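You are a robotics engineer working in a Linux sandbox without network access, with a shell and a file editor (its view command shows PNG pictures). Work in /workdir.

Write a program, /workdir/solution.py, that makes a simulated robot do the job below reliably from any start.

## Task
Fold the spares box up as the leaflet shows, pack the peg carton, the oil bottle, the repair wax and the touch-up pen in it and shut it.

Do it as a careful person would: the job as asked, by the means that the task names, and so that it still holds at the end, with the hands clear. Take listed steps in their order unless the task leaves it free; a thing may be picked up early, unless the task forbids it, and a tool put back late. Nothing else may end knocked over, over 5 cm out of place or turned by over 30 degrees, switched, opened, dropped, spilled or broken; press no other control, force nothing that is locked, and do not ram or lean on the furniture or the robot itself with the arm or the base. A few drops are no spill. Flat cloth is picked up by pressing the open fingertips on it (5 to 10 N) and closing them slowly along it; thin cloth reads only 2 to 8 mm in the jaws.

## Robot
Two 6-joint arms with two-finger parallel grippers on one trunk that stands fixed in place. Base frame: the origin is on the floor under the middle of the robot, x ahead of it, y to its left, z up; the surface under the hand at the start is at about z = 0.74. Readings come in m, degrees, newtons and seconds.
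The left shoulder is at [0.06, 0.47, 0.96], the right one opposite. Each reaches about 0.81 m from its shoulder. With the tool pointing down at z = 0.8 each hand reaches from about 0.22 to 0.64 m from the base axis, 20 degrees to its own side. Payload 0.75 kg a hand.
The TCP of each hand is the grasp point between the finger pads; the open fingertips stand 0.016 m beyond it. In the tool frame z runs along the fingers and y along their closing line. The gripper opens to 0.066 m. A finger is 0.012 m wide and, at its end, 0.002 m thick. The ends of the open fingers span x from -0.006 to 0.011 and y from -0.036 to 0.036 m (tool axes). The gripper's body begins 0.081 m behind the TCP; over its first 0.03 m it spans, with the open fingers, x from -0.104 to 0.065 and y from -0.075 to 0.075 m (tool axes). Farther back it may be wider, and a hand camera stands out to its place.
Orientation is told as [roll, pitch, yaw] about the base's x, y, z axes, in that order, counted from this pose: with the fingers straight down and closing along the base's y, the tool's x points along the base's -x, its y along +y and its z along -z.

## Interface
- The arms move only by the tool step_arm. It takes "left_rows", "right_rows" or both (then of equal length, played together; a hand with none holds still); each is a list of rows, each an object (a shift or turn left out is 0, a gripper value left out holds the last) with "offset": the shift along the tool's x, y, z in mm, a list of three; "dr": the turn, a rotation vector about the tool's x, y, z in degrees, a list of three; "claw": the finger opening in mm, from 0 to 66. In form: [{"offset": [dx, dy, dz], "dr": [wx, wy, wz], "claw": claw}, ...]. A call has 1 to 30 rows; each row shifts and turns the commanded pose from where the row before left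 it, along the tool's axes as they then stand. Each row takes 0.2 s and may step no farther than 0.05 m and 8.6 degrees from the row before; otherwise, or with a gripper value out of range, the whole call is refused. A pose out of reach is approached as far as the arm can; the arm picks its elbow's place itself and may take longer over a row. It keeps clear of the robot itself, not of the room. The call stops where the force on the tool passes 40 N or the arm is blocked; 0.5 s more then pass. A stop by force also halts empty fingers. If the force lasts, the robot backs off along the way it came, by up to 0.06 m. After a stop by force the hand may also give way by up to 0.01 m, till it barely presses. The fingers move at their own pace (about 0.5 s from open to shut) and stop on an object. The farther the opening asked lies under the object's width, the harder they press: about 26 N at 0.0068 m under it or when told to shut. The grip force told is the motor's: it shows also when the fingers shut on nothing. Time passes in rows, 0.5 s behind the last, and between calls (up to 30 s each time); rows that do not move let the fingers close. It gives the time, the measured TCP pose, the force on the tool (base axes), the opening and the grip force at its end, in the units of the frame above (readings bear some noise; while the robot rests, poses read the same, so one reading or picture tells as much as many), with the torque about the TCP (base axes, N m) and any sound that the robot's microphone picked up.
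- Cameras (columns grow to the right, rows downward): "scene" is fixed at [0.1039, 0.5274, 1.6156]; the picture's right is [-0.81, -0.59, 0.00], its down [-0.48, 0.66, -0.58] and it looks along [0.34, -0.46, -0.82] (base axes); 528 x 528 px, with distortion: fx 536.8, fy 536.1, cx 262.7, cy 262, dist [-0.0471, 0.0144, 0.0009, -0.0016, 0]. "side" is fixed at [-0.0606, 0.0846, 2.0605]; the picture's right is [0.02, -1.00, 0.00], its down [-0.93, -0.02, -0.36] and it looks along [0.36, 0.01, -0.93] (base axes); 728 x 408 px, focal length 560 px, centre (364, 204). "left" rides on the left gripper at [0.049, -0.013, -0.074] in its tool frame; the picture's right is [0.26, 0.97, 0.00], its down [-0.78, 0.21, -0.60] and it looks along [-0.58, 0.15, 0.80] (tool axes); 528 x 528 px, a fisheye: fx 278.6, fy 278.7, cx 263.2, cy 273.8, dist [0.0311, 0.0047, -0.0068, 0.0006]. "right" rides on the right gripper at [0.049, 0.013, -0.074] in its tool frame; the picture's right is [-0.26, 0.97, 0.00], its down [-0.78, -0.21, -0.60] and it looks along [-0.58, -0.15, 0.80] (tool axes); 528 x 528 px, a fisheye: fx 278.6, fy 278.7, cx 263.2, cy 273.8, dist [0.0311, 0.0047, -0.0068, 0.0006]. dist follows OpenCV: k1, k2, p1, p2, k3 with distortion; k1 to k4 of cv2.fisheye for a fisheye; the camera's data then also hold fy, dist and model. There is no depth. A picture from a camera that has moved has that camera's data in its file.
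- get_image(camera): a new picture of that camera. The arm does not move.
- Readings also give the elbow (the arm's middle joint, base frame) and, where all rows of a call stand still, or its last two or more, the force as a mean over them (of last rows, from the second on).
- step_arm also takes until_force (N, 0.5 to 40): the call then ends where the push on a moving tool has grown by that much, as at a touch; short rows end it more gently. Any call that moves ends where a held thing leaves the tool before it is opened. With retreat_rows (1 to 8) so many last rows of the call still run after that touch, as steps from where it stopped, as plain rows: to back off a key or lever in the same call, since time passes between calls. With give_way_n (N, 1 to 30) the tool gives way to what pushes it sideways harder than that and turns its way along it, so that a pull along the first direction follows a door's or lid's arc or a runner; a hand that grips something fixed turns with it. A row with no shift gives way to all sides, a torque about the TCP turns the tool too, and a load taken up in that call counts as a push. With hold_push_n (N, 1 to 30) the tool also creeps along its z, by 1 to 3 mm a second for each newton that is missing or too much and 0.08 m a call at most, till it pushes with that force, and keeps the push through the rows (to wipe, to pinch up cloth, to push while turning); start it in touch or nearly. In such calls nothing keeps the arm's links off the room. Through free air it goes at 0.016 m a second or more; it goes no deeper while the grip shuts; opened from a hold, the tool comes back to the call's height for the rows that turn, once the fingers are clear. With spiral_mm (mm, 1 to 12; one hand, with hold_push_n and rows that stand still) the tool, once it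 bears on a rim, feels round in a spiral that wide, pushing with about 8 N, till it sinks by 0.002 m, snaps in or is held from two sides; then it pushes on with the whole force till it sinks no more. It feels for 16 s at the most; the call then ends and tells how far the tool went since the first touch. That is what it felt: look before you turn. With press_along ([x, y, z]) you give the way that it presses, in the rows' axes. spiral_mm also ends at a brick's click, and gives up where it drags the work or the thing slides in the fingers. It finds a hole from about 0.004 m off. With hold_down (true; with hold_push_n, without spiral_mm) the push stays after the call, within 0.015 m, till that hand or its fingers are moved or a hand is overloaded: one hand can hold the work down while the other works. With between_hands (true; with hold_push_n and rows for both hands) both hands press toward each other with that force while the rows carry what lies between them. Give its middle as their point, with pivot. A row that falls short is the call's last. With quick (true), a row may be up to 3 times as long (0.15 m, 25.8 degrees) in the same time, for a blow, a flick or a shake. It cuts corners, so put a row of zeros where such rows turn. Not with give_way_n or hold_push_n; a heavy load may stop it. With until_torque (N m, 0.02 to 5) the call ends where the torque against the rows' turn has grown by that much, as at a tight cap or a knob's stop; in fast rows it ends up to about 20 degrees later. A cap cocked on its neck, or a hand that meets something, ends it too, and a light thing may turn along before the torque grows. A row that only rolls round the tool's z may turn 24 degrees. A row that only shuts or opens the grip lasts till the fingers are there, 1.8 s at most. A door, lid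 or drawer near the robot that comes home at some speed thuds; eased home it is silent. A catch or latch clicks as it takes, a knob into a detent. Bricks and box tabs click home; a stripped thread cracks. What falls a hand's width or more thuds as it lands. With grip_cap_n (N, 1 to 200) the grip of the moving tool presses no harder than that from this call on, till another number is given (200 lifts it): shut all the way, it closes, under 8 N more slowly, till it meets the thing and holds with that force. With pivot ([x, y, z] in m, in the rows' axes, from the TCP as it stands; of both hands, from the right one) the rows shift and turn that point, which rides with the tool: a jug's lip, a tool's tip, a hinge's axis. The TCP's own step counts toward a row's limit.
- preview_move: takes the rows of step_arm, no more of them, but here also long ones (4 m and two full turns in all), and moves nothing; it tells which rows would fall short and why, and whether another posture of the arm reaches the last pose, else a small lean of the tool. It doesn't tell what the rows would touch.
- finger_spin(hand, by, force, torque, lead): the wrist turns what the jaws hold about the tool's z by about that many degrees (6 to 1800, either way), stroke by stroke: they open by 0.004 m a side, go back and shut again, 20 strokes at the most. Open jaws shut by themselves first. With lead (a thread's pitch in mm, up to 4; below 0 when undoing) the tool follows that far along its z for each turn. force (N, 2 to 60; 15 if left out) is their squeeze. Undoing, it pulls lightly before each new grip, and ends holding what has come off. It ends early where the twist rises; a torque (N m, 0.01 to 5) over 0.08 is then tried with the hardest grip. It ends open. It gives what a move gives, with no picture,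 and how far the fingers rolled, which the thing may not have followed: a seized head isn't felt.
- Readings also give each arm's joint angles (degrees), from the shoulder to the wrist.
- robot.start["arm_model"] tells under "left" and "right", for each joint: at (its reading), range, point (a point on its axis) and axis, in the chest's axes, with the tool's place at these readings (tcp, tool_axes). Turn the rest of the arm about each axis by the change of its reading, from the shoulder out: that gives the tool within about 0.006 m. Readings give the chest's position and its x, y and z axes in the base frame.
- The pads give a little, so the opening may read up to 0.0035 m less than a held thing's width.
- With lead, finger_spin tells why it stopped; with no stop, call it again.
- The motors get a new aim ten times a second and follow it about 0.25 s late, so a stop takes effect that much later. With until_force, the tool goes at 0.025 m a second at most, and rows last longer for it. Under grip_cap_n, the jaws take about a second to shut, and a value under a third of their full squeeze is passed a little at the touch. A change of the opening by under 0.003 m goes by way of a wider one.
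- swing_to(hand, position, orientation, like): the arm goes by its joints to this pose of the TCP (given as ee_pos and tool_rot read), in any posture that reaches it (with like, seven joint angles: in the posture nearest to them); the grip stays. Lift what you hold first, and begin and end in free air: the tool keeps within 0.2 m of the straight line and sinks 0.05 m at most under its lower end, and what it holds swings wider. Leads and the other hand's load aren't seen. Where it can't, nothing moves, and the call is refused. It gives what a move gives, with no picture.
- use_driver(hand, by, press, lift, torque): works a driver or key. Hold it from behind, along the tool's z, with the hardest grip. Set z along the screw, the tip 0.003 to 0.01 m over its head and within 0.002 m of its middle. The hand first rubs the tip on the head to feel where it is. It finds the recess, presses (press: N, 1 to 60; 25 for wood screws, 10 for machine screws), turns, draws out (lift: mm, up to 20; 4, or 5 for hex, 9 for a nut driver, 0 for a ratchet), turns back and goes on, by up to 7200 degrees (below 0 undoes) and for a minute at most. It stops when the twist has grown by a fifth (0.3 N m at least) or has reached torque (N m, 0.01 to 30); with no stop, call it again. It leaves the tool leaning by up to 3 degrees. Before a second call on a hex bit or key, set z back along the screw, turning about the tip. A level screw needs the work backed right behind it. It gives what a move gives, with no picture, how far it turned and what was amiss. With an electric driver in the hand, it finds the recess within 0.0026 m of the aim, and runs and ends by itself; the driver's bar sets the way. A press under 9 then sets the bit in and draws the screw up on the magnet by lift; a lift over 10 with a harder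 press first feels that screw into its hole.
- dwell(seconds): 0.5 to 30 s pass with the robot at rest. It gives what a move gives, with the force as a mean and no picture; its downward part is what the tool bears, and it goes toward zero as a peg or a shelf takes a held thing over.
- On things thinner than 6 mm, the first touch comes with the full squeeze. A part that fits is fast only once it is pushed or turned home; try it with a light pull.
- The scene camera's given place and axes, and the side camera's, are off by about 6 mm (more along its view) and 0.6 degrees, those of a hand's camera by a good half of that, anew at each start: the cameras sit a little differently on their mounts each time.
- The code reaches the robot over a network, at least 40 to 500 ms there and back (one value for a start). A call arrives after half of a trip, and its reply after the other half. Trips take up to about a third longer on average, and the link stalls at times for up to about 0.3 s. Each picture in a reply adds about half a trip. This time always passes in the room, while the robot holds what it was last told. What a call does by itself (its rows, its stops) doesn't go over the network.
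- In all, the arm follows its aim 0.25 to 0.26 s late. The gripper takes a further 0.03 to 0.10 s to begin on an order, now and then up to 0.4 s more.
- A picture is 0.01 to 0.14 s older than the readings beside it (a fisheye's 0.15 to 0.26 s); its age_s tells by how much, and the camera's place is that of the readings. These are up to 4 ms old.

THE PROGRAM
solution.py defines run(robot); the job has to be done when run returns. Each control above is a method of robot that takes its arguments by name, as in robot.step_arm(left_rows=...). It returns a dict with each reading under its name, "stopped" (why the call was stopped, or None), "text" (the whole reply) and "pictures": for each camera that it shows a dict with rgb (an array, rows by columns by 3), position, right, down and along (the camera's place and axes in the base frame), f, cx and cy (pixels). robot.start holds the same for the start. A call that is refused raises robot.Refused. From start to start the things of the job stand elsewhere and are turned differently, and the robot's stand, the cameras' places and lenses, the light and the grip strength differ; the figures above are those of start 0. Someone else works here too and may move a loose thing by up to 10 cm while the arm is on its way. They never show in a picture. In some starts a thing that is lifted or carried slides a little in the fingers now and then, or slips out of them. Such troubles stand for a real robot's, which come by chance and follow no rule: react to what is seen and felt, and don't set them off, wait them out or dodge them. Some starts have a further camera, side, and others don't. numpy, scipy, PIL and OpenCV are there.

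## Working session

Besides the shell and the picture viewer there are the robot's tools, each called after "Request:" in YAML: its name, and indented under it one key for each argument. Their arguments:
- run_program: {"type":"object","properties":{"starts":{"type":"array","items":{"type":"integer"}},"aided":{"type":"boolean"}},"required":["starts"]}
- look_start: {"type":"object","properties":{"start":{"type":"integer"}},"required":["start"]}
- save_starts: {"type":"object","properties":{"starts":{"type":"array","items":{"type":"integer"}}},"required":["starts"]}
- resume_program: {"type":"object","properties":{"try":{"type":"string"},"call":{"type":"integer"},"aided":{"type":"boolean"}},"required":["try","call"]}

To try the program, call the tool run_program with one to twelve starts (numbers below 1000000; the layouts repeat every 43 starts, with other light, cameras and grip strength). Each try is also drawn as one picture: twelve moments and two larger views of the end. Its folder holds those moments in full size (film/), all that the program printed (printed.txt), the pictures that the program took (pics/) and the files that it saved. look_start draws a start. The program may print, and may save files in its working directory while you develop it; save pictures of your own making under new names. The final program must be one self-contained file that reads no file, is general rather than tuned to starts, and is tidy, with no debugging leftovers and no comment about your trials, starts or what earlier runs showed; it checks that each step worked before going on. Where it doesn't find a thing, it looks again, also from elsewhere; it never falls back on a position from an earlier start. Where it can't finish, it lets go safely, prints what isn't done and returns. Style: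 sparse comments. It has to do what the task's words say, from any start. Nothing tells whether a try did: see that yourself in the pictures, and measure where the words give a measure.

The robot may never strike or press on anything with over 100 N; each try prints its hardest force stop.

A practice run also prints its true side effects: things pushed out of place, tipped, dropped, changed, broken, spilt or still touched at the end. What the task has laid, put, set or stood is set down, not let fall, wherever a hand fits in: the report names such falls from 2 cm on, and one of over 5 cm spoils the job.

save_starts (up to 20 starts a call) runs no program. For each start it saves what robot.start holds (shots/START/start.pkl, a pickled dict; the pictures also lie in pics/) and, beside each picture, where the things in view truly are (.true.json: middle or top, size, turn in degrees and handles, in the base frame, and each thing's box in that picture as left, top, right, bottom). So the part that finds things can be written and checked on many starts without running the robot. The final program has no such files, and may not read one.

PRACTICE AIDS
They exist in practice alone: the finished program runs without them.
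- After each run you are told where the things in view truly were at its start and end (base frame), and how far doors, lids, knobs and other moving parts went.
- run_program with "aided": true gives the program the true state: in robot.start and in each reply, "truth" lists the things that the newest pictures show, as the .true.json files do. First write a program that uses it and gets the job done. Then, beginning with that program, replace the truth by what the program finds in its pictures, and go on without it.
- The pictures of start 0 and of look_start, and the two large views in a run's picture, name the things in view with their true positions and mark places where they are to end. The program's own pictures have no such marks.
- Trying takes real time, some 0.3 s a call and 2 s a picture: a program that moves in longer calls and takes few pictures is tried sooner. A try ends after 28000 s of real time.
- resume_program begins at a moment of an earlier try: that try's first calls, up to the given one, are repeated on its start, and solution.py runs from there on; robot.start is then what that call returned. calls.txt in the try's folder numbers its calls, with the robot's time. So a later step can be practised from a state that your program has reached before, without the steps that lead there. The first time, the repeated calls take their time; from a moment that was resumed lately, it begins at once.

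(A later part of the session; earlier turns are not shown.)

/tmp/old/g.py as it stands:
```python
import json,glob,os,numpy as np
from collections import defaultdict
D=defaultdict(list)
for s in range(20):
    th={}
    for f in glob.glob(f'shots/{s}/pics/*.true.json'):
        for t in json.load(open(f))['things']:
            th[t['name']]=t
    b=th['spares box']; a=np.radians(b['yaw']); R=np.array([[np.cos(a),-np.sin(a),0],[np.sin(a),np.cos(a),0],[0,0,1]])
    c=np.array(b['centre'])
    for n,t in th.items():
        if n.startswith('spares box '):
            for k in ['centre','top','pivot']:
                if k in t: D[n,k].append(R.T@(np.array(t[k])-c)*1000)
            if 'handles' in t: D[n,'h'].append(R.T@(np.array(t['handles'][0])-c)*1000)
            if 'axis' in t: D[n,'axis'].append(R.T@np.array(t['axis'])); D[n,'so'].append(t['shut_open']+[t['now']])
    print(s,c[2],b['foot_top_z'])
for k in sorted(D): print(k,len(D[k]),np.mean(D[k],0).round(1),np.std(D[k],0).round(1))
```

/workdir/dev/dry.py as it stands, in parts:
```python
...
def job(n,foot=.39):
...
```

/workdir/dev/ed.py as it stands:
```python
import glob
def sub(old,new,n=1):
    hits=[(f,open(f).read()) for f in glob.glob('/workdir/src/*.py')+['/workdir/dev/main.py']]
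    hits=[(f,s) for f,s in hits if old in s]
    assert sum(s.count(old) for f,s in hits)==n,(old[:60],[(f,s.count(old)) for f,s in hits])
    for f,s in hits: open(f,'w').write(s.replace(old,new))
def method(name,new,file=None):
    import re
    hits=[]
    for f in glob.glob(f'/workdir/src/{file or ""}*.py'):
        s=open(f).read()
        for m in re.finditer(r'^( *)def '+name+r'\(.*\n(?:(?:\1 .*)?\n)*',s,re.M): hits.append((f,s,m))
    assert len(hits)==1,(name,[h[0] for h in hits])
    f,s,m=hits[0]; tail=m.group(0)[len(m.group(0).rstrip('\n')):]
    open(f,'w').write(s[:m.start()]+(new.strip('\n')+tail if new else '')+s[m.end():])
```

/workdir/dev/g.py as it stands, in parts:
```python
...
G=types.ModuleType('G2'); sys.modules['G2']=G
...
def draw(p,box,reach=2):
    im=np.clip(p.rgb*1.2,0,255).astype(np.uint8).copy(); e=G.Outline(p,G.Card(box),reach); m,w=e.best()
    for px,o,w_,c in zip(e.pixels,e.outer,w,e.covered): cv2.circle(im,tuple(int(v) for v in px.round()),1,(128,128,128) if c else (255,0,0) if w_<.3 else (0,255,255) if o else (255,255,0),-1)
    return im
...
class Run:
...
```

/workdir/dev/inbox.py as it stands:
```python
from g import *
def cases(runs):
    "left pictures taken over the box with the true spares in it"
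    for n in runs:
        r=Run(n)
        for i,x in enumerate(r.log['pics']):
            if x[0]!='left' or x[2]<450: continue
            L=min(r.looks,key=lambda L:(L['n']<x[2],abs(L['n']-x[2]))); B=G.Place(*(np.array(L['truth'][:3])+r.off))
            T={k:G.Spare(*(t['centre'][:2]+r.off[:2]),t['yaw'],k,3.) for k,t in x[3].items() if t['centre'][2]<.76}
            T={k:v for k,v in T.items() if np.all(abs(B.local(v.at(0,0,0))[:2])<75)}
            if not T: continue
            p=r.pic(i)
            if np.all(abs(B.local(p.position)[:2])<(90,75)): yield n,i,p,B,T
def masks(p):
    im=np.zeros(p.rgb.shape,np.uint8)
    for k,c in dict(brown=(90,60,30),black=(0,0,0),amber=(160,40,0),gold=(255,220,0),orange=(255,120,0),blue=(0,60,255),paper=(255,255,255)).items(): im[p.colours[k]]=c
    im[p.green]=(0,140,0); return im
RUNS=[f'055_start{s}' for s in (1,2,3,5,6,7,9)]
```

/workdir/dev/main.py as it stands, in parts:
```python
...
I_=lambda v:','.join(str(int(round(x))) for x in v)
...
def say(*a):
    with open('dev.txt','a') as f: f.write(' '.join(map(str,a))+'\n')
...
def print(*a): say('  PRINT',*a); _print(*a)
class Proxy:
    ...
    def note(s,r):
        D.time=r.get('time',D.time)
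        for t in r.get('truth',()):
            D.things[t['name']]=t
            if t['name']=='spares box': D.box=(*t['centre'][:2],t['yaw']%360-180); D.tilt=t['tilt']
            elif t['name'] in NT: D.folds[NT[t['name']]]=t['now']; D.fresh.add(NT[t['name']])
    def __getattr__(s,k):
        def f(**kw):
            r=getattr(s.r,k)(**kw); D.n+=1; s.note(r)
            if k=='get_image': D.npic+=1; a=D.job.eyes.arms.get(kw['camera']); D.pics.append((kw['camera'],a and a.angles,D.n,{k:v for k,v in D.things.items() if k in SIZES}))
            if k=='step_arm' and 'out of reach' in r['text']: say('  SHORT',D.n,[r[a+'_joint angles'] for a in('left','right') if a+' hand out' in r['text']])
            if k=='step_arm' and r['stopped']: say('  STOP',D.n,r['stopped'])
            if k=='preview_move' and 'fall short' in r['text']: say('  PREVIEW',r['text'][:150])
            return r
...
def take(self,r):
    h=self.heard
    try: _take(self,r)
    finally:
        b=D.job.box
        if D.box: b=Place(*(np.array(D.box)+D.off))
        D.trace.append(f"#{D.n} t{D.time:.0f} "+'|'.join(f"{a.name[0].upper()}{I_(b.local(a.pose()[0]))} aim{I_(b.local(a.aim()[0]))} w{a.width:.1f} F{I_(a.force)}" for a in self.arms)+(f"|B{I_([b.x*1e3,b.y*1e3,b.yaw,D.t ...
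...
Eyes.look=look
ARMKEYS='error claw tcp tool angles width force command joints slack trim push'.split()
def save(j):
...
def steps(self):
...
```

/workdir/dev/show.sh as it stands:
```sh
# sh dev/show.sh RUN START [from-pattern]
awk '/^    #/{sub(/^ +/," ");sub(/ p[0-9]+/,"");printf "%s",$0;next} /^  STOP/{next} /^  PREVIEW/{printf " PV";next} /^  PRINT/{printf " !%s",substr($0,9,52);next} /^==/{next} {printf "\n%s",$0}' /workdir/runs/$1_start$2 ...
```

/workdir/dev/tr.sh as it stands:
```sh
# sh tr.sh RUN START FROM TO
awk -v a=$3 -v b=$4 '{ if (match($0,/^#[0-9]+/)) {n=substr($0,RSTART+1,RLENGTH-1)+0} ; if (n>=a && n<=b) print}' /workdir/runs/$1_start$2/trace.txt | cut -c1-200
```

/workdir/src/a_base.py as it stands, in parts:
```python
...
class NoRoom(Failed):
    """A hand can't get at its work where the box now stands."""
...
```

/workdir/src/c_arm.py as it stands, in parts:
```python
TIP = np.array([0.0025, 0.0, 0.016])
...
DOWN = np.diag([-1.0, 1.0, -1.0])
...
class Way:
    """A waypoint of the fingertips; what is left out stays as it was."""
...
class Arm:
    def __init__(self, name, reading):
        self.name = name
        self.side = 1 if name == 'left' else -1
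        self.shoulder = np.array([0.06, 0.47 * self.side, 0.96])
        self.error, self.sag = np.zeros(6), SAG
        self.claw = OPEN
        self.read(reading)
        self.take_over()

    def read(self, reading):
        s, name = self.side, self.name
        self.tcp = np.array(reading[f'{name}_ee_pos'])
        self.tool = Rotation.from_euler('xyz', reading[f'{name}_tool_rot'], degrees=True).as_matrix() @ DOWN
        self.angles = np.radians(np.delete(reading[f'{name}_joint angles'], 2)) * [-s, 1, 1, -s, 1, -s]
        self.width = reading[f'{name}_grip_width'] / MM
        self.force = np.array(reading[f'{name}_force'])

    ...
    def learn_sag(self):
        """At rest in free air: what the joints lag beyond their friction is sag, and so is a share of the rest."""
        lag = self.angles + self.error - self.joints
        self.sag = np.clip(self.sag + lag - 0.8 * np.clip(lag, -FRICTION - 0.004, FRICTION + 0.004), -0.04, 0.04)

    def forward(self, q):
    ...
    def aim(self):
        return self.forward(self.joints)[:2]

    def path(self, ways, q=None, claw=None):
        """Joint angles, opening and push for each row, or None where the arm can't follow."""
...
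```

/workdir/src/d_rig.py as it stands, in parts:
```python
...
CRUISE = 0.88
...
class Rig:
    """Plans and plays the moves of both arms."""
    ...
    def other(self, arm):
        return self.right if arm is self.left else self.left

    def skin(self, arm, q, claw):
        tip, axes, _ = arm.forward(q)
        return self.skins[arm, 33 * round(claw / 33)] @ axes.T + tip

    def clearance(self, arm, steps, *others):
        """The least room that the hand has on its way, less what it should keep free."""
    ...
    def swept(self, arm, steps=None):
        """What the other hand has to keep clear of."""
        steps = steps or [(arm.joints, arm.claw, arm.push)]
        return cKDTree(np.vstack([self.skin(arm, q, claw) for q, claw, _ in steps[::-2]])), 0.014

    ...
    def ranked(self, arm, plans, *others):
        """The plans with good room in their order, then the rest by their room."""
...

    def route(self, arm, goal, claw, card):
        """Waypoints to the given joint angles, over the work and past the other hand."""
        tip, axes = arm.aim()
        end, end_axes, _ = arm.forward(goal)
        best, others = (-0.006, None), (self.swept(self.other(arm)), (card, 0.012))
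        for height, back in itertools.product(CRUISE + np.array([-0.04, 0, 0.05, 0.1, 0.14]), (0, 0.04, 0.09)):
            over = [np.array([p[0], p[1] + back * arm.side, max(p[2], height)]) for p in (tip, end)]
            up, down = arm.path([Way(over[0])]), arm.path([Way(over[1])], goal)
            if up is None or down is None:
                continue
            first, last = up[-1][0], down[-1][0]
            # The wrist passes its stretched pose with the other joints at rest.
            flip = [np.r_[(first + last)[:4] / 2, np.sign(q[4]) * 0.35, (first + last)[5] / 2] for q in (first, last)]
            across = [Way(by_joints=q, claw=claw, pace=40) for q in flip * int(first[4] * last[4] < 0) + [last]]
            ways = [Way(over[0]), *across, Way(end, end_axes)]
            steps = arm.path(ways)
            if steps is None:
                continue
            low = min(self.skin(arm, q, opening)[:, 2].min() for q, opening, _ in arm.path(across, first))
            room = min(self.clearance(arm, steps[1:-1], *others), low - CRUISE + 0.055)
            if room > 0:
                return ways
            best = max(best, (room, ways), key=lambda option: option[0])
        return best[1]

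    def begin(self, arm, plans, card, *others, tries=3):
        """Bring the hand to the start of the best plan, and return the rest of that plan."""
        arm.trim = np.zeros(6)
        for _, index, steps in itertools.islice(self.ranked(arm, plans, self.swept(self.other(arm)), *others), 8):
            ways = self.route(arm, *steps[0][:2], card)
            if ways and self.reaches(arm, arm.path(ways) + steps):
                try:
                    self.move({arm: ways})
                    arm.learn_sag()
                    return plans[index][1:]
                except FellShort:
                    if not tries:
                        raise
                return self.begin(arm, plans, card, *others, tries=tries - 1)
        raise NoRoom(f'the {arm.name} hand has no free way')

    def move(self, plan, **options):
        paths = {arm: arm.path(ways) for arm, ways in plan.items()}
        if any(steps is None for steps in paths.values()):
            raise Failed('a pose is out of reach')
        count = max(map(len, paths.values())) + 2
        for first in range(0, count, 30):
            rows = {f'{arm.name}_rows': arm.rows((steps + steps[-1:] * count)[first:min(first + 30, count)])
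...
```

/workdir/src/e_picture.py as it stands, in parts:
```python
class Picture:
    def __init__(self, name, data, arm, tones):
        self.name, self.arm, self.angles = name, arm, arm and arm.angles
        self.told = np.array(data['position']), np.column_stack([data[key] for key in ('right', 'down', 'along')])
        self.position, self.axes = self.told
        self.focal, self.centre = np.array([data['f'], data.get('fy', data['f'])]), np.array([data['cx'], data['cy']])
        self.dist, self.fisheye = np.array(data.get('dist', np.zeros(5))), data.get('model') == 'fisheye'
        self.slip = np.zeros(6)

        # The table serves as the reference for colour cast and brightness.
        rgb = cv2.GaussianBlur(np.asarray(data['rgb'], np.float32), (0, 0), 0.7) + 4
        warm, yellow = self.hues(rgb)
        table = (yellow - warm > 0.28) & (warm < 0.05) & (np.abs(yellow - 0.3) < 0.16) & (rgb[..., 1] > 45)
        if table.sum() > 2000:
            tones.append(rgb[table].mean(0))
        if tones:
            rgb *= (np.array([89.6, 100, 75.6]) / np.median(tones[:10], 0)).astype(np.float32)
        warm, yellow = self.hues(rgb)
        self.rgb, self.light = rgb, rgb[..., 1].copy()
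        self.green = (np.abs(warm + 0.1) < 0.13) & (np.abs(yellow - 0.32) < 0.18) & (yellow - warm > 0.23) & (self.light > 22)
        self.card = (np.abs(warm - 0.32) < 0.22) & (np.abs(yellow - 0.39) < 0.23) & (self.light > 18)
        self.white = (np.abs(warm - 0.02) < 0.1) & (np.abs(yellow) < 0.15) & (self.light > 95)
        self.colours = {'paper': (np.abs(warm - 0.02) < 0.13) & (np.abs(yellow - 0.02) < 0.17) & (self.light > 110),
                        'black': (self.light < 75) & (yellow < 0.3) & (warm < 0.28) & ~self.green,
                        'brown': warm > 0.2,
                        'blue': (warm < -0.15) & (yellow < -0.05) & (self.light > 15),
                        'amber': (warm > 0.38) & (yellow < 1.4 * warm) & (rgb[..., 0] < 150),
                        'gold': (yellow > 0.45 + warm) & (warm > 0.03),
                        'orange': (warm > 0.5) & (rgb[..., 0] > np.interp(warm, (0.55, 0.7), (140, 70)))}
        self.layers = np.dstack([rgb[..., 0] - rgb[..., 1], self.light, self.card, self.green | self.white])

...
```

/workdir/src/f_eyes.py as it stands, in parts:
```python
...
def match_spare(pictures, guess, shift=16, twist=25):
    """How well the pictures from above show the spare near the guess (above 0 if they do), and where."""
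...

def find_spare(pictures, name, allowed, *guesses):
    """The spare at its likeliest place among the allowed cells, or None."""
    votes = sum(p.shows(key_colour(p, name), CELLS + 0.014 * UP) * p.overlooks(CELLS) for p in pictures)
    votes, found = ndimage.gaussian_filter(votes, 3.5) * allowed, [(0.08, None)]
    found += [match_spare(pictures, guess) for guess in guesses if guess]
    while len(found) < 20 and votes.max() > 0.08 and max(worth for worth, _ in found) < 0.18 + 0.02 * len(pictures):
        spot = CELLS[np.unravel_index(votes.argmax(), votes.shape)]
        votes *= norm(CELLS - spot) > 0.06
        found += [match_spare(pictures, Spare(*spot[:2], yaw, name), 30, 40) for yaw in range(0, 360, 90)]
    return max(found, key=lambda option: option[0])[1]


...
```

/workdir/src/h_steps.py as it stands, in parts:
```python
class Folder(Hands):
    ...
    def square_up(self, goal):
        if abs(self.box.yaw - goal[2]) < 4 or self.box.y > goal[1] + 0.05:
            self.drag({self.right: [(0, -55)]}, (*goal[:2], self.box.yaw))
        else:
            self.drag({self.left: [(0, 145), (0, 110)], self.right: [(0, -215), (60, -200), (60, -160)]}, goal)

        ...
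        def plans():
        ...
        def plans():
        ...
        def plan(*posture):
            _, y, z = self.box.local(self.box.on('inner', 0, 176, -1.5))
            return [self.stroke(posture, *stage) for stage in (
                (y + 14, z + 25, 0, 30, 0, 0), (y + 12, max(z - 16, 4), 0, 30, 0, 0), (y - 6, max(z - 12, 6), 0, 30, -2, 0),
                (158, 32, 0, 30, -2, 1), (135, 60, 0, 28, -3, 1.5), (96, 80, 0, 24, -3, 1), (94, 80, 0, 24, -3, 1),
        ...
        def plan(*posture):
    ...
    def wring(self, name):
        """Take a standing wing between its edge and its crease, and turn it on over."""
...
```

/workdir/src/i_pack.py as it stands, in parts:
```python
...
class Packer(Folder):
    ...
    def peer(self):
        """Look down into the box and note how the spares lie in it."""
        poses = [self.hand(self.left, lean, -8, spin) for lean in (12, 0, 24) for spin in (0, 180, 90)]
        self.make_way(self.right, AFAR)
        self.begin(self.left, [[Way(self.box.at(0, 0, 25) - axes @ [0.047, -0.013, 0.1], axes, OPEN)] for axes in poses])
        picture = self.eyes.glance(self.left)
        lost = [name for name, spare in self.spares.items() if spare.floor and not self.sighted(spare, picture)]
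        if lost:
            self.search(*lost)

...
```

```bash
cd /workdir && sh dev/show.sh 057 19 "^ease_front" | head -50; grep -n PREVIEW runs/057_start19/dev.txt | cut -c1-170 | head -30; cat runs/057_start19/calls.txt | tail -3
```

```text
ease_front #263 t565 B401,-139,-1 d0.1,0.0,0.1 a0.78 front9/8 fs87/85? fbe77/79
bring 370,-125,-5 #274 t586 B369,-123,-5 d0.4,0.5,0.6 a0.79 fbe80/79 ns88/87?
raise_front !raise_front: the hands have no room side by side #281 t596 B369,-123,-5 d0.2,0.6,0.6 a0.80 nbe78/81
bring 370,-125,-5 #292 t616 B368,-123,-5 d0.2,0.2,0.2 a0.79 fs87/86?
raise_front !raise_front: the hands have no room side by side #299 t625 B367,-123,-5 d0.0,0.3,0.2 a0.80 ffe83/81
bring 370,-140,-8 #310 t646 B369,-138,-9 d0.0,0.3,0.4 a0.83 fs87/86? nbe82/81
raise_front #330 t700 B372,-142,-11 d0.2,-0.1,-0.3 a0.83 front35/34 fs83/82?
crease_rim #349 t756 B372,-142,-11 d-0.3,-0.4,0.5 a0.81 front25/25 rim43/46 inner5/1 ffe80/81
roll_front #377 t850 B371,-143,-10 d0.2,0.4,0.6 a0.80 front89/90 rim65/80 inner87/99 fs90/89? ffe83/90 nfe83/90
press_front #389 t869 B371,-144,-10 d-0.3,-0.6,0.5 a0.80 rim67/84 inner89/95
bring 370,-100,-3 #400 t890 B372,-100,-4 d0.2,-0.3,0.6 a0.77 fbe76/78 ns92/92?
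pinch_ear 1 -1 #420 t941 B372,-100,-4 d0.4,0.1,0.5 a0.78 inner92/95 fbe97/99
pinch_ear -1 -1 #439 t990 B371,-101,-4 d-0.1,-0.7,0.1 a0.78 nbe97/101
raise_back #455 t1046 B371,-103,-4 d0.2,0.2,0.2 a0.71 back39/39
bend far wing #477 t1122 B370,-103,-5 d-0.5,0.2,-0.3 a0.73 fw81/79
wring far wing #496 t1179 B371,-106,-4 d-0.1,0.3,0.4 a0.72 rim64/84 fw95/95
bring 390,-80,18 #507 t1201 B389,-77,17 d-0.7,-0.8,-0.2 a0.75 fs93/92?
bend near wing #529 t1273 B389,-80,17 d-0.2,-0.5,0.2 a0.76 inner87/95 ffe86/90? nw79/78
wring near wing PV PV PV !wring: the right hand has no free way #546 t1307 B391,-84,17 d-0.4,-0.5,0.2 a0.77 rim67/84
bring 390,-80,18 #557 t1328 B390,-82,17 d-0.4,-1.0,0.5 a0.76 ns93/92?
wring near wing PV PV PV !wring: the right hand has no free way #574 t1360 B391,-83,17 d-0.2,-0.8,0.3 a0.76 fbe94/98?
bring 380,-65,22 #585 t1381 B381,-67,21 d0.2,-0.5,-0.2 a0.74 rim70/84 inner83/95 ns93/92? nbe100/100
wring near wing PV PV PV !wring: the right hand has no free way #602 t1413 B384,-73,22 d0.2,-0.6,0.0 a0.76 fbe98/98?
bring 400,-70,12 #613 t1434 B399,-68,13 d-0.5,-0.8,0.4 a0.72 ns93/92?
wring near wing PV #634 t1493 B400,-79,12 d-0.1,-0.3,0.6 a0.78 rim60/85 fbe96/97? nw94/96
bend flap
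  SHORT 636 [[25.3, 16.0, 0.0, 97.0, -78.1, -0.8, 14.9]] #656 t1565 B402,-83,12 d0.4,-1.1,0.5 a0.78 rim54/85 back31/39? flap81/80
pack repair wax !pack: the left hand has no way to carry the repair w #674 t1603 B402,-83,12 d0.3,-1.2,0.6 a0.76 inner81/94 back31/31
     
bring 355,-30,20 #686 t1626 B358,-32,19 d0.1,-0.9,0.2 a0.77 rim59/85 ns93/92?
pack repair wax #710 t1681 B357,-33,19 d-0.1,-1.3,0.3 a0.78 rim61/85 inner77/94
      rep8,-47/7,-46,14,85
pack oil bottle #732 t1726 B356,-33,19 d-0.4,-1.1,0.5 a0.82
      oil-47,-4/-47,0,16,0 rep8,-48/7,-46,14,86
pack touch-up pen #754 t1771 B359,-31,19 d0.3,-1.5,-0.1 a0.81
      oil-48,-1/-48,0,16,0 rep8,-48/6,-47,14,85 tou54,-5/54,-5,11,1
pack peg carton #777 t1825 B358,-31,19 d-0.1,-1.6,-0.1 a0.83 flap78/80 fbe99/97?
      peg11,14/10,14,16,-1 oil-47,0/-48,0,16,0 rep10,-46/6,-47,14,85 tou58,-5/54,-5,11,1
shut #802 t1883 B361,-34,18 d-1.0,-1.0,0.2 a0.77 back90/88 lid88/93 flap70/87 fbe99/92 nbe101/93 nw83/96?
      peg11,14/10,15,16,-1 oil-47,0/-48,1,16,0 rep10,-46/7,-47,14,86 tou58,-5/53,-4,11,2 !The box is folded, packed and shut.
END t1897 cpu195 back88 nbe93 ns91 nw96 nfe90 front89 rim85 inner94 lid93 fbe92 fw94 fs90 flap87 ffe90

68:  PREVIEW right hand would fall short: row 7 (row 7: the arm can't take that pose from this posture; short by 0.036 m and 11.0 degrees; another posture of the a
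69:  PREVIEW right hand would fall short: row 8 (row 8: the arm can't take that pose from this posture; short by 0.037 m and 11.0 degrees; another posture of the a
70:  PREVIEW right hand would fall short: row 8, 9, 10 (row 8: the arm can't take that pose from this posture; short by 0.036 m and 11.0 degrees; another posture o
76:  PREVIEW right hand would fall short: row 7, 8, 9 (row 7: the arm can't take that pose from this posture; short by 0.036 m and 11.0 degrees; another posture of
77:  PREVIEW right hand would fall short: row 8, 9, 10 (row 8: the arm can't take that pose from this posture; short by 0.037 m and 11.0 degrees; another posture o
78:  PREVIEW right hand would fall short: row 8, 9, 10 (row 8: the arm can't take that pose from this posture; short by 0.038 m and 11.0 degrees; another posture o
84:  PREVIEW right hand would fall short: row 7, 8, 9 (row 7: the arm can't take that pose from this posture; short by 0.036 m and 11.0 degrees; another posture of
85:  PREVIEW right hand would fall short: row 8, 9, 10 (row 8: the arm can't take that pose from this posture; short by 0.038 m and 11.0 degrees; another posture o
86:  PREVIEW right hand would fall short: row 8, 9, 10 (row 8: the arm can't take that pose from this posture; short by 0.058 m and 17.0 degrees; another posture o
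92:  PREVIEW right hand would fall short: row 9, 10, 11, 12 (row 9: the arm can't take that pose from this posture; short by 0.008 m and 3.0 degrees; another postu
804 1894.2 s step_arm
805 1894.8 s preview_move
806 1897.3 s step_arm
```

```bash
cd /workdir/dev && export OMP_NUM_THREADS=1 OPENBLAS_NUM_THREADS=1 && cat > /tmp/x.py <<'E'
from g import *
import dry
r=Run('057_start19'); j=r.job(529)
def reaches(self,arm,steps):
    if arm.name=='right' and len(steps)>40:
        print('N',len(steps))
        for i,(q,_,push) in enumerate(steps[::-(len(steps)//30+1)][::-1]): print(i+1,np.degrees(q).round(),np.degrees(q-arm.error-arm.sag).round())
        raise SystemExit
    return True
G.Rig.reaches=reaches
j.wring('near wing')
E
python3 - < /tmp/x.py
```

```text
N 77
1 [ 21.  15.  98.  22.  66. -95.] [ 22.  15.  99.  20.  65. -90.]
2 [ 16.  12. 101.  10.  62. -94.] [ 17.  12. 101.   8.  60. -89.]
3 [ 12.  11. 105.  -7.  49. -92.] [ 12.  11. 106.  -8.  48. -88.]
4 [  8.  10. 110. -24.  37. -91.] [  8.   9. 110. -25.  35. -86.]
5 [  3.   9. 115. -40.  24. -89.] [  4.   8. 115. -42.  23. -85.]
6 [  2.   9. 116. -46.   9. -89.] [  2.   8. 117. -48.   7. -84.]
7 [  2.   9. 116. -46.  -9. -89.] [  2.   8. 117. -48. -10. -84.]
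8 [  0.   8. 118. -52. -25. -88.] [  1.   7. 118. -53. -26. -84.]
9 [ -4.   7. 123. -68. -38. -87.] [ -4.   6. 123. -70. -40. -82.]
10 [ -8.   6. 128. -85. -52. -85.] [ -8.   5. 128. -87. -53. -81.]
11 [ -13.    5.  132. -102.  -65.  -84.] [ -12.    4.  133. -104.  -66.  -79.]
12 [ -13.    7.  137. -110.  -71.  -87.] [ -13.    7.  137. -112.  -72.  -83.]
13 [  -7.   16.  139. -101.  -65.  -97.] [  -7.   15.  139. -103.  -67.  -92.]
14 [  -0.   20.  138.  -94.  -62. -100.] [  0.  19. 139. -95. -63. -95.]
15 [   2.   21.  138.  -91.  -61. -101.] [  2.  20. 138. -93. -62. -97.]
16 [   2.   21.  138.  -91.  -61. -101.] [  2.  20. 138. -93. -62. -97.]
17 [  6.  16. 139. -90. -52. -79.] [  6.  15. 139. -92. -53. -75.]
18 [  9.  12. 138. -96. -44. -53.] [ 10.  12. 138. -97. -45. -48.]
19 [  12.   11.  134. -108.  -39.  -22.] [  13.   10.  134. -110.  -40.  -17.]
20 [  14.   12.  129. -123.  -39.   11.] [  15.   11.  129. -125.  -40.   16.]
21 [  15.   13.  127. -128.  -40.   21.] [  15.   12.  128. -130.  -41.   26.]
22 [  13.   11.  133. -113.  -38.  -11.] [  13.   10.  133. -114.  -40.   -7.]
23 [  13.   11.  133. -113.  -38.  -11.] [  13.   10.  133. -114.  -40.   -7.]
24 [  11.   11.  136. -101.  -41.  -38.] [  11.   11.  136. -103.  -42.  -34.]
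25 [   6.    7.  138. -104.  -45.  -42.] [   7.    7.  138. -106.  -46.  -38.]
26 [   1.    1.  139. -112.  -50.  -36.] [   1.    1.  139. -114.  -51.  -32.]
```

```bash
cd /workdir && for s in 11 13 14 15 16 18 19; do echo "== $s"; awk '/^[a-z]/{t=$0} /PREVIEW|SHORT/{print t" :: "substr($0,1,150)}' runs/057_start$s/dev.txt | sed 's/would fall short//; s/the arm can.t take that pose from this posture/POSTURE/' | cut -c1-150 | head -12; done; grep -l swing_to /tmp/*.py dev/*.py runs/056_start5/* 2>/dev/null; ls runs/056_start5; grep -h -i swing runs/056_start5/dev.txt runs/056_start5/printed.txt runs/056_start5/calls.txt | cut -c1-300 | head
```

```text
== 11
bend far wing ::   SHORT 441 [[12.2, 23.9, 0.0, 97.6, -50.8, 0.7, 39.0]]
== 13
== 14
raise_front ::   PREVIEW right hand : row 8 (row 8: POSTURE; short by 0.016 m and 5.0 degrees; another posture
bend far wing ::   PREVIEW right hand : row 7, 8, 9 (row 7: POSTURE; short by 0.074 m and 21.0 degrees; another 
bend far wing ::   PREVIEW right hand : row 7, 8, 9, 10, 11 (row 7: POSTURE; short by 0.034 m and 10.0 degrees; 
== 15
crease_rim ::   PREVIEW right hand : row 9 (row 9: POSTURE; short by 0.036 m and 11.0 degrees; another postur
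roll_front ::   PREVIEW right hand : row 10, 11, 12, 13, 14, 15, 16 (row 10: POSTURE; short by 0.015 m and 5.
pinch_ear -1 -1 ::   PREVIEW right hand : row 8 (row 8: POSTURE; short by 0.013 m and 4.0 degrees; another posture
pinch_ear -1 -1 ::   PREVIEW right hand : row 8 (row 8: POSTURE; short by 0.01 m and 3.0 degrees; another posture 
bend far wing ::   PREVIEW right hand : row 6, 7, 8, 9, 10 (row 6: POSTURE; short by 0.075 m and 21.0 degrees; a
bend far wing ::   PREVIEW right hand : row 7, 8, 9, 10, 11 (row 7: POSTURE; short by 0.033 m and 10.0 degrees; 
bend near wing ::   PREVIEW right hand : row 6 (row 6: POSTURE; short by 0.051 m and 15.0 degrees; another postur
bend near wing ::   PREVIEW right hand : row 6 (row 6: POSTURE; short by 0.072 m and 21.0 degrees; another postur
bend near wing ::   PREVIEW right hand : row 5, 6, 7 (row 5: POSTURE; short by 0.013 m and 4.0 degrees; another p
bend near wing ::   PREVIEW right hand : row 5 (row 5: POSTURE; short by 0.012 m and 4.0 degrees; another posture
bend near wing ::   PREVIEW right hand : row 11 (row 11: POSTURE; short by 0.03 m and 9.0 degrees; another postur
wring near wing ::   PREVIEW right hand : row 12 (row 12: POSTURE; short by 0.014 m and 4.0 degrees; another postu
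== 16
raise_front ::   PREVIEW right hand : row 9 (row 9: POSTURE; short by 0.028 m and 9.0 degrees; another posture
crease_rim ::   PREVIEW right hand : row 10 (row 10: POSTURE; short by 0.028 m and 9.0 degrees; another postu
== 18
== 19
wring near wing ::   PREVIEW right hand : row 7 (row 7: POSTURE; short by 0.036 m and 11.0 degrees; another postur
wring near wing ::   PREVIEW right hand : row 8 (row 8: POSTURE; short by 0.037 m and 11.0 degrees; another postur
wring near wing ::   PREVIEW right hand : row 8, 9, 10 (row 8: POSTURE; short by 0.036 m and 11.0 degrees; another
wring near wing ::   PREVIEW right hand : row 7, 8, 9 (row 7: POSTURE; short by 0.036 m and 11.0 degrees; another 
wring near wing ::   PREVIEW right hand : row 8, 9, 10 (row 8: POSTURE; short by 0.037 m and 11.0 degrees; another
wring near wing ::   PREVIEW right hand : row 8, 9, 10 (row 8: POSTURE; short by 0.038 m and 11.0 degrees; another
wring near wing ::   PREVIEW right hand : row 7, 8, 9 (row 7: POSTURE; short by 0.036 m and 11.0 degrees; another 
wring near wing ::   PREVIEW right hand : row 8, 9, 10 (row 8: POSTURE; short by 0.038 m and 11.0 degrees; another
wring near wing ::   PREVIEW right hand : row 8, 9, 10 (row 8: POSTURE; short by 0.058 m and 17.0 degrees; another
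wring near wing ::   PREVIEW right hand : row 9, 10, 11, 12 (row 9: POSTURE; short by 0.008 m and 3.0 degrees; ano
bend flap ::   SHORT 636 [[25.3, 16.0, 0.0, 97.0, -78.1, -0.8, 14.9]]
dev/truth_eyes.py
runs/056_start5/calls.txt
runs/056_start5/solution.py
calls.txt
dev.txt
film
film.png
printed.txt
solution.py
swing 1027.2 [0.3401, -0.0164, 0.8806] [3.0, -19.6, 14.0] [67.0, 47.5, 0.0, 52.2, -20.1, 80.9, 84.8] None
swing 1030.7 [0.3405, -0.0151, 0.876] [3.6, -19.6, 13.7] [66.9, 48.0, 0.0, 52.3, -20.1, 80.9, 84.7] None
542 1027.2 s swing_to
545 1030.7 s swing_to
```

```bash
cd /workdir && cat runs/056_start5/solution.py | tail -30 | cut -c1-220; cat runs/056_start5/dev.txt | cut -c1-200
```

```text
import numpy as np
def run(robot):
    f=open('dev.txt','w')
    s=robot.start
    print({k:v for k,v in s.items() if k not in('pictures','truth','arm_model','text')},file=f); print(s['text'],file=f)
    def show(t,r): print(t,r['time'],r['left_ee_pos'],r['left_tool_rot'],r['left_joint angles'],r['stopped'],file=f)
    print(robot.preview_move(left_rows=[{'offset':[0,0,-1]}]),file=f)
    r=robot.step_arm(left_rows=[{'offset':[0,0,-25]}]*3+[{}]*2); show('up',r)
    P,O,J=r['left_ee_pos'],r['left_tool_rot'],r['left_joint angles']
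    for i in range(2):
        try:
            r=robot.swing_to(hand='left',position=[P[0],P[1],P[2]+.02],orientation=O,like=J); show('swing',r)
        except robot.Refused as e: print('refused',e,file=f)
        r=robot.step_arm(left_rows=[{'offset':[0,0,-25]},{'offset':[0,0,25]}]+[{}]*2); show('up down',r)
        r=robot.step_arm(left_rows=[{'offset':[0,0,25]},{'offset':[0,0,-25]}]+[{}]*2); show('down up',r)
    f.close()
{'stopped': None, 'time': 1024.7, 'left_ee_pos': [0.368, -0.0178, 0.8146], 'left_tool_rot': [0.1, -19.9, 14.8], 'left_force': [-0.2, 2.0, -0.5], 'left_wrist_torque': [-0.03, -0.04, -0.05], 'left_grip_
time: 1024.7
left_ee_pos: [0.368, -0.0178, 0.8146]
left_tool_rot: [0.1, -19.9, 14.8]
left_force: [-0.2, 2.0, -0.5]
left_wrist_torque: [-0.03, -0.04, -0.05]
left_grip_width: 0.0323
left_finger_force: 0.0
left_joint angles: [64.4, 52.8, 0.0, 54.9, -20.8, 69.8, 86.0]
left_elbow: [0.1789, 0.222, 1.0941]
right_ee_pos: [0.3554, -0.3261, 0.898]
right_tool_rot: [-49.5, 0.7, 165.9]
right_force: [-0.1, 0.0, 0.7]
right_wrist_torque: [-0.01, 0.02, 0.02]
right_grip_width: 0.066
right_finger_force: 0.0
right_joint angles: [-0.7, 1.1, 0.0, 139.2, -110.3, -51.9, -39.0]
right_elbow: [0.125, -0.471, 1.259]
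left joints allow a turn about the tool's z of: [260.0, -90.0]
chest position: [-0.0001, 0.0, 0.96]
chest axes: [[1.0, 0.0, 0.0], [0.0, 1.0, 0.0], [0.0, 0.0, 1.0]]
{'stopped': None, 'text': 'every row is in reach', 'every row is in reach': '', 'truth': [{'name': 'spares box', 'centre': [0.392, -0.084, 0.741], 'size': [0.183, 0.153, 0.003], 'yaw': -163.0, 'tilt':
up 1026.3 [0.3418, -0.0203, 0.8746] [1.4, -19.9, 14.4] [67.0, 47.5, 0.0, 53.3, -20.3, 78.4, 85.6] None
swing 1027.2 [0.3401, -0.0164, 0.8806] [3.0, -19.6, 14.0] [67.0, 47.5, 0.0, 52.2, -20.1, 80.9, 84.8] None
up down 1028.5 [0.3387, -0.0196, 0.8846] [2.6, -19.7, 13.8] [67.3, 47.5, 0.0, 51.4, -20.1, 81.2, 84.6] None
down up 1029.9 [0.3412, -0.0146, 0.8754] [3.6, -19.6, 13.8] [66.8, 48.0, 0.0, 52.3, -20.1, 80.8, 84.7] None
swing 1030.7 [0.3405, -0.0151, 0.876] [3.6, -19.6, 13.7] [66.9, 48.0, 0.0, 52.3, -20.1, 80.9, 84.7] None
up down 1032.1 [0.3397, -0.0181, 0.8806] [3.1, -19.7, 13.8] [67.1, 47.9, 0.0, 51.3, -20.1, 81.3, 84.6] None
down up 1033.5 [0.3416, -0.0136, 0.8745] [3.8, -19.6, 13.8] [66.8, 47.9, 0.0, 52.6, -20.2, 80.7, 84.6] None
```

```bash
cd /workdir/dev && cp -r ../src /tmp/src_057 && cat > /tmp/x.py <<'E'
from ed import sub, method
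# 1 memory
sub("        self.rgb, self.light = rgb, rgb[..., 1].copy()\n","        self.light = rgb[..., 1].copy()\n")
# 5 flips by swing_to
sub("""        self.shoulder = np.array([0.06, 0.47 * self.side, 0.96])
""","""        self.shoulder = np.array([0.06, 0.47 * self.side, 0.96])
        self.senses = np.array([-self.side, 1, 1, -self.side, 1, -self.side])
""")
sub("""        s, name = self.side, self.name
        self.tcp""","""        name = self.name
        self.tcp""")
sub("2)) * [-s, 1, 1, -s, 1, -s]","2)) * self.senses")
method('route','''
    def route(self, arm, goal, claw, card):
        """Waypoints to the given joint angles, over the work and past the other hand: those before the wrist has to
        pass its stretched pose, and the rest."""
        tip, axes = arm.aim()
        end, end_axes, _ = arm.forward(goal)
        best, others = (-0.006, [], []), (self.swept(self.other(arm)), (card, 0.012))
        for height, back in itertools.product(CRUISE + np.array([-0.04, 0, 0.05, 0.1, 0.14]), (0, 0.04, 0.09)):
            over = [np.array([p[0], p[1] + back * arm.side, max(p[2], height)]) for p in (tip, end)]
            up, down = arm.path([Way(over[0])]), arm.path([Way(over[1])], goal)
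            if up is None or down is None:
                continue
            first, last = up[-1][0], down[-1][0]
            flip = [np.r_[(first + last)[:4] / 2, np.sign(q[4]) * 0.35, (first + last)[5] / 2]
                    for q in (first, last) if first[4] * last[4] < 0]
            across = [Way(by_joints=q, claw=claw, pace=40) for q in [*flip, last]]
            ways = [Way(over[0]), *across, Way(end, end_axes)]
            steps = arm.path(ways)
            if steps is None:
                continue
            low = min(self.skin(arm, q, opening)[:, 2].min() for q, opening, _ in arm.path(across, first))
            room = min(self.clearance(arm, steps[1:-1], *others), low - CRUISE + 0.055)
            best = max(best, (room, ways[:len(flip)], ways[len(flip):]), key=lambda option: option[0])
            if room > 0:
                break
        return best[1:]

    def swing(self, arm, q):
        told = q - arm.error - arm.sag
        tip, axes, _ = arm.forward(told)
        try:
            reading = self.robot.swing_to(hand=arm.name, position=(tip - axes @ TIP).tolist(),
                                          orientation=Rotation.from_matrix(axes @ DOWN).as_euler('xyz', degrees=True).tolist(),
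                                          like=np.insert(np.degrees(told) * arm.senses, 2, 0).tolist())
        except self.robot.Refused:
            return
        arm.joints, arm.command = q, (tip - axes @ TIP, axes)
        self.take(reading)
''','d_')
method('begin','''
    def begin(self, arm, plans, card, *others, tries=3):
        """Bring the hand to the start of the best plan, and return the rest of that plan."""
        arm.trim = np.zeros(6)
        try:
            for _, index, steps in itertools.islice(self.ranked(arm, plans, self.swept(self.other(arm)), *others), 8):
                before, ways = self.route(arm, *steps[0][:2], card)
                if before and self.reaches(arm, arm.path(before)):
                    self.move({arm: before})
                    self.swing(arm, ways[0].by_joints)
                elif before or not ways:
                    continue
                if self.reaches(arm, arm.path(ways) + steps):
                    self.move({arm: ways})
                    arm.learn_sag()
                    return plans[index][1:]
        except FellShort:
            if not tries:
                raise
            return self.begin(arm, plans, card, *others, tries=tries - 1)
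        raise NoRoom(f'the {arm.name} hand has no free way')
''','d_')
# 2 peer
sub("axes @ [0.047, -0.013, 0.1]","axes @ [0.025, -0.013, 0.12]")
sub("""    found += [match_spare(pictures, guess) for guess in guesses if guess]
""","""    if guess:
        worth, spare = match_spare(pictures, guess)
        found.append((worth + min(worth, 0.1), spare))
""")
sub("def find_spare(pictures, name, allowed, *guesses):","def find_spare(pictures, name, allowed, guess=None):")
# 3 drag
sub("self.right: [(0, -215), (60, -200), (60, -160)]","self.right: [(60, -160), (60, -200), (0, -215)]")
sub("""            r=getattr(s.r,k)(**kw); D.n+=1; s.note(r)
""","""            try: r=getattr(s.r,k)(**kw)
            except s.Refused as e: say('  REFUSED',k,str(e)[:150]); raise
            t0=D.time; D.n+=1; s.note(r)
            if k=='swing_to': D.trace.append(f"swing {D.time-t0:.1f}s {I_(kw['like'])} -> {I_(r[kw['hand']+'_joint angles'])}")
""")
sub("ARMKEYS='error claw","ARMKEYS='error sag claw")
E
python3 - < /tmp/x.py; sed -i 's/np.clip(p.rgb\*1.2,0,255)/np.clip(p.raw*1.,0,255)/' g.py; sed -i 's/np.zeros(p.rgb.shape/np.zeros(p.raw.shape/' inbox.py; cd ..; sh dev/show.sh 057 13 | head -12; sh dev/tr.sh 057 13 62 130 | grep -v "^#.*F-\?[0-9],-\?[0-9],-\?[0-9]|R.*F-\?[0-9],-\?[0-9],-\?[0-9]|" | head -20
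```

```text
  box 339,-110,-22 off [-1.1  2.8  0.1] table 184,-484 err 0,1,0,1,1,2 -2,0,0,5,0,5 peg1,1 oil-1,1 rep-2,2 tou-3,2 #61
bring 398,-140,0 !bring: stopped in row 4 (right hand): the force on t #79 t175 B347,-114,-20 d0.3,-0.0,-0.6 a0.80
bring 398,-140,0 !bring: stopped in row 6 (right hand): the force on t #95 t206 B358,-120,-16 d0.0,0.5,-0.1 a0.81
bring 398,-140,0 !bring: stopped in row 4 (right hand): the force on t #113 t237 B362,-121,-15 d0.5,-0.2,0.1 a0.82
bring 398,-140,0 !bring: stopped in row 4 (right hand): the force on t #131 t270 B367,-124,-14 d-0.2,-0.5,0.2 a0.82
bring 398,-140,0 !bring: stopped in row 5 (right hand): the force on t #149 t302 B374,-126,-12 d-0.2,0.5,-0.6 a0.82
bring 398,-140,0 #170 t340 B399,-140,-1 d-0.5,-0.5,0.1 a0.82
ease_side -1 #190 t388 B401,-139,0 d-0.2,-0.9,-0.2 a0.81 fs0/1? ns13/14?
ease_side 1 #209 t429 B400,-138,-1 d0.0,-0.9,0.3 a0.80 fs10/11? ns18/19?
fold_side 1 #228 t481 B398,-138,-1 d-0.5,0.1,-0.1 a0.79 fs87/85? ffe-8/-8 fbe-9/-8
fold_side -1 #247 t537 B400,-138,-1 d0.2,-0.5,0.2 a0.79 ns85/85? nfe-6/-6 nbe-6/-6
fold_ear -1 -1 #266 t576 B401,-138,-1 d-0.3,-0.6,0.2 a0.79 ns76/75? nbe83/81
bring 398,-140,0
bring 398,-140,0
bring 398,-140,0
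#121 t256 L-1,142,5 aim-1,141,6 w0.0 F2,-2,4|R-1,-217,1 aim0,-214,3 w0.0 F1,0,11|B363,-122,-15,0 
bring 398,-140,0
```

```bash
cd /workdir; sh dev/tr.sh 057 13 62 125 | grep -v "w6[56].*w6[56]" | cut -c1-130 | head -30; for s in 11 14 15 16 18 19; do sh dev/show.sh 057 $s | head -6 | grep -e box -e bring | cut -c1-110; done
```

```text
#63 t148 L-1,139,35 aim0,140,36 w0.0 F-2,2,0|R76,-187,184 aim76,-187,183 w66.0 F0,0,0|B339,-110,-22,0 
#64 t151 L0,139,4 aim0,141,6 w0.0 F3,-4,6|R75,-186,184 aim76,-186,183 w66.0 F0,0,1|B339,-111,-22,0 
#66 t154 L0,139,5 aim0,141,6 w0.0 F3,-4,5|R-2,-212,34 aim0,-214,33 w0.0 F-1,0,-1|B339,-111,-22,0 
#67 t157 L0,139,5 aim0,141,6 w0.0 F2,-3,5|R-3,-214,2 aim0,-214,3 w0.0 F0,0,1|B339,-111,-22,0 
#68 t159 L0,139,5 aim0,141,6 w0.0 F3,-3,5|R-2,-214,2 aim0,-214,3 w0.0 F0,1,3|B339,-111,-22,0 
#69 t160 L0,140,5 aim0,141,6 w0.0 F3,-4,5|R-2,-214,2 aim0,-214,3 w0.0 F-1,0,7|B339,-111,-22,0 
#70 t162 L0,140,5 aim0,140,5 w0.0 F1,-1,5|R-7,-213,3 aim-7,-213,3 w0.0 F0,0,1|B347,-115,-19,0 
#71 t165 L0,141,75 aim1,139,75 w0.0 F1,-2,-1|R-6,-214,3 aim-7,-214,3 w0.0 F0,0,1|B347,-114,-19,0 
#72 t168 L-1,141,75 aim1,139,75 w0.0 F1,-2,-2|R-3,-215,75 aim-6,-214,75 w0.0 F1,0,1|B347,-114,-19,0 
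#74 t172 L-4,130,126 aim-1,131,125 w66.0 F1,0,-1|R-3,-215,75 aim-6,-214,75 w0.0 F0,0,1|B347,-114,-19,0 
bring 398,-140,0
#81 t181 L2,141,37 aim2,140,36 w0.0 F1,0,0|R99,-158,119 aim96,-153,125 w65.6 F0,1,-1|B347,-114,-19,0 
#82 t184 L2,142,5 aim2,140,6 w0.0 F2,-2,5|R99,-158,120 aim96,-153,125 w65.6 F1,0,-1|B347,-114,-19,0 
#84 t188 L1,142,5 aim2,140,6 w0.0 F2,-2,4|R-1,-216,32 aim-2,-215,33 w0.0 F1,2,-1|B347,-114,-19,0 
#85 t191 L1,142,5 aim2,140,6 w0.0 F1,-2,6|R-2,-217,2 aim-2,-215,3 w0.0 F1,0,5|B347,-114,-19,0 
#86 t193 L0,142,5 aim0,142,4 w0.0 F1,-2,3|R15,-217,2 aim16,-216,2 w0.4 F2,-1,4|B358,-120,-16,0 
#87 t196 L-2,143,75 aim0,142,75 w0.0 F-2,1,-1|R15,-217,2 aim16,-216,2 w0.2 F3,0,3|B358,-120,-16,0 
#88 t198 L-2,143,75 aim0,142,75 w0.0 F0,1,-1|R13,-216,77 aim15,-217,75 w0.0 F0,0,0|B358,-120,-16,0 
#90 t202 L-7,134,125 aim-7,133,125 w66.0 F2,-1,0|R12,-216,77 aim15,-217,75 w0.0 F1,0,1|B358,-120,-16,0 
bring 398,-140,0
#97 t212 L1,142,36 aim0,141,36 w0.0 F2,-2,-1|R70,-155,123 aim75,-155,125 w66.0 F1,0,0|B358,-120,-16,0 
#98 t214 L1,142,5 aim0,141,6 w0.0 F4,-3,6|R70,-154,124 aim75,-155,125 w66.0 F1,1,-1|B358,-120,-16,0 
#100 t218 L1,142,5 aim0,141,6 w0.0 F3,-4,6|R-4,-215,33 aim0,-215,33 w0.0 F-1,0,-2|B358,-120,-16,0 
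#101 t221 L1,142,5 aim0,141,6 w0.0 F3,-2,6|R-3,-216,2 aim0,-215,3 w0.0 F0,0,-1|B358,-120,-16,0 
#102 t222 L0,142,5 aim0,141,6 w0.0 F2,-4,5|R-3,-216,2 aim0,-215,3 w0.0 F0,0,4|B358,-120,-16,0 
#103 t224 L0,142,5 aim0,141,6 w0.0 F3,-4,3|R-3,-216,2 aim0,-215,3 w0.0 F0,0,6|B358,-120,-16,0 
#104 t226 L-1,142,5 aim0,142,5 w0.0 F0,-1,2|R-3,-216,2 aim-3,-216,2 w0.0 F0,1,0|B362,-121,-15,0 
#105 t228 L-1,142,75 aim-1,142,75 w0.0 F1,0,0|R-4,-216,2 aim-3,-216,2 w0.0 F2,0,2|B362,-121,-15,0 
#106 t231 L-1,142,75 aim-1,142,75 w0.0 F0,1,0|R-2,-215,78 aim-4,-216,75 w0.0 F0,1,1|B362,-121,-15,0 
#108 t234 L-11,133,125 aim-9,134,125 w66.0 F0,1,0|R-2,-216,77 aim-4,-216,75 w0.0 F0,0,0|B362,-121,-15,0 
  box 397,-63,19 off [-2.6 -0.8  0. ] table 228,-440 err 1,0,0,-3,0,1 -1,0,0,1,2,-3 peg-3,-2 oil-2,-2 rep-2,-3
bring 398,-140,0 #73 t122 B401,-131,19 d-0.2,-0.1,0.1 a0.79
bring 398,-140,0 #89 t151 B408,-140,6 d-0.2,-0.6,-0.0 a0.77
bring 398,-140,0 #105 t179 B402,-142,3 d-0.3,-0.3,0.1 a0.76
  box 303,-126,6 off [-3.5  2.2  0.4] table 180,-484 err 0,0,0,-1,2,-1 0,0,0,2,1,2 peg-4,1 oil-4,2 rep-5,0 tou
bring 398,-140,0 #80 t177 B386,-139,3 d0.3,0.0,-0.1 a0.83
bring 398,-140,0 #95 t203 B400,-139,4 d0.0,-0.0,0.1 a0.82
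  box 388,-148,-10 off [ 4.5 -2.1 -0. ] table 188,-540 err 0,0,0,-1,-2,0 0,0,0,0,0,1 peg7,-3 oil6,-5 rep5,-4 t
bring 398,-140,0 #84 t172 B401,-140,-2 d-0.3,0.2,0.1 a0.77
  box 387,-13,-14 off [-2.6  2.3  0.4] table 180,-436 err 2,0,0,-5,1,1 0,0,0,1,0,2 peg-4,1 oil-4,2 rep-4,3 tou
bring 398,-140,0 #76 t133 B400,-111,-14 d1.0,0.2,-0.2 a0.80
bring 398,-140,0 #95 t170 B410,-136,-3 d1.6,1.5,0.3 a0.78
bring 398,-140,0 #108 t194 B401,-140,-3 d1.7,0.5,0.2 a0.78
  box 315,-153,-14 off [2.4 4.2 0.1] table 188,-532 err -1,0,0,3,0,0 -1,0,0,3,-2,-1 peg4,2 oil4,3 rep0,2 tou2,
bring 398,-140,0 #80 t139 B393,-143,-4 d0.3,-0.9,-0.5 a0.78
bring 398,-140,0 #97 t172 B400,-138,-1 d0.5,-0.6,0.3 a0.78
  box 444,-138,-1 off [-1.5  1.5 -0.4] table 184,-532 err -1,1,0,3,0,-1 0,0,0,1,1,-2 peg-1,2 oil0,2 rep-1,-1 t
bring 398,-140,0 #91 t147 B401,-141,-1 d0.1,-0.1,0.1 a0.77
```

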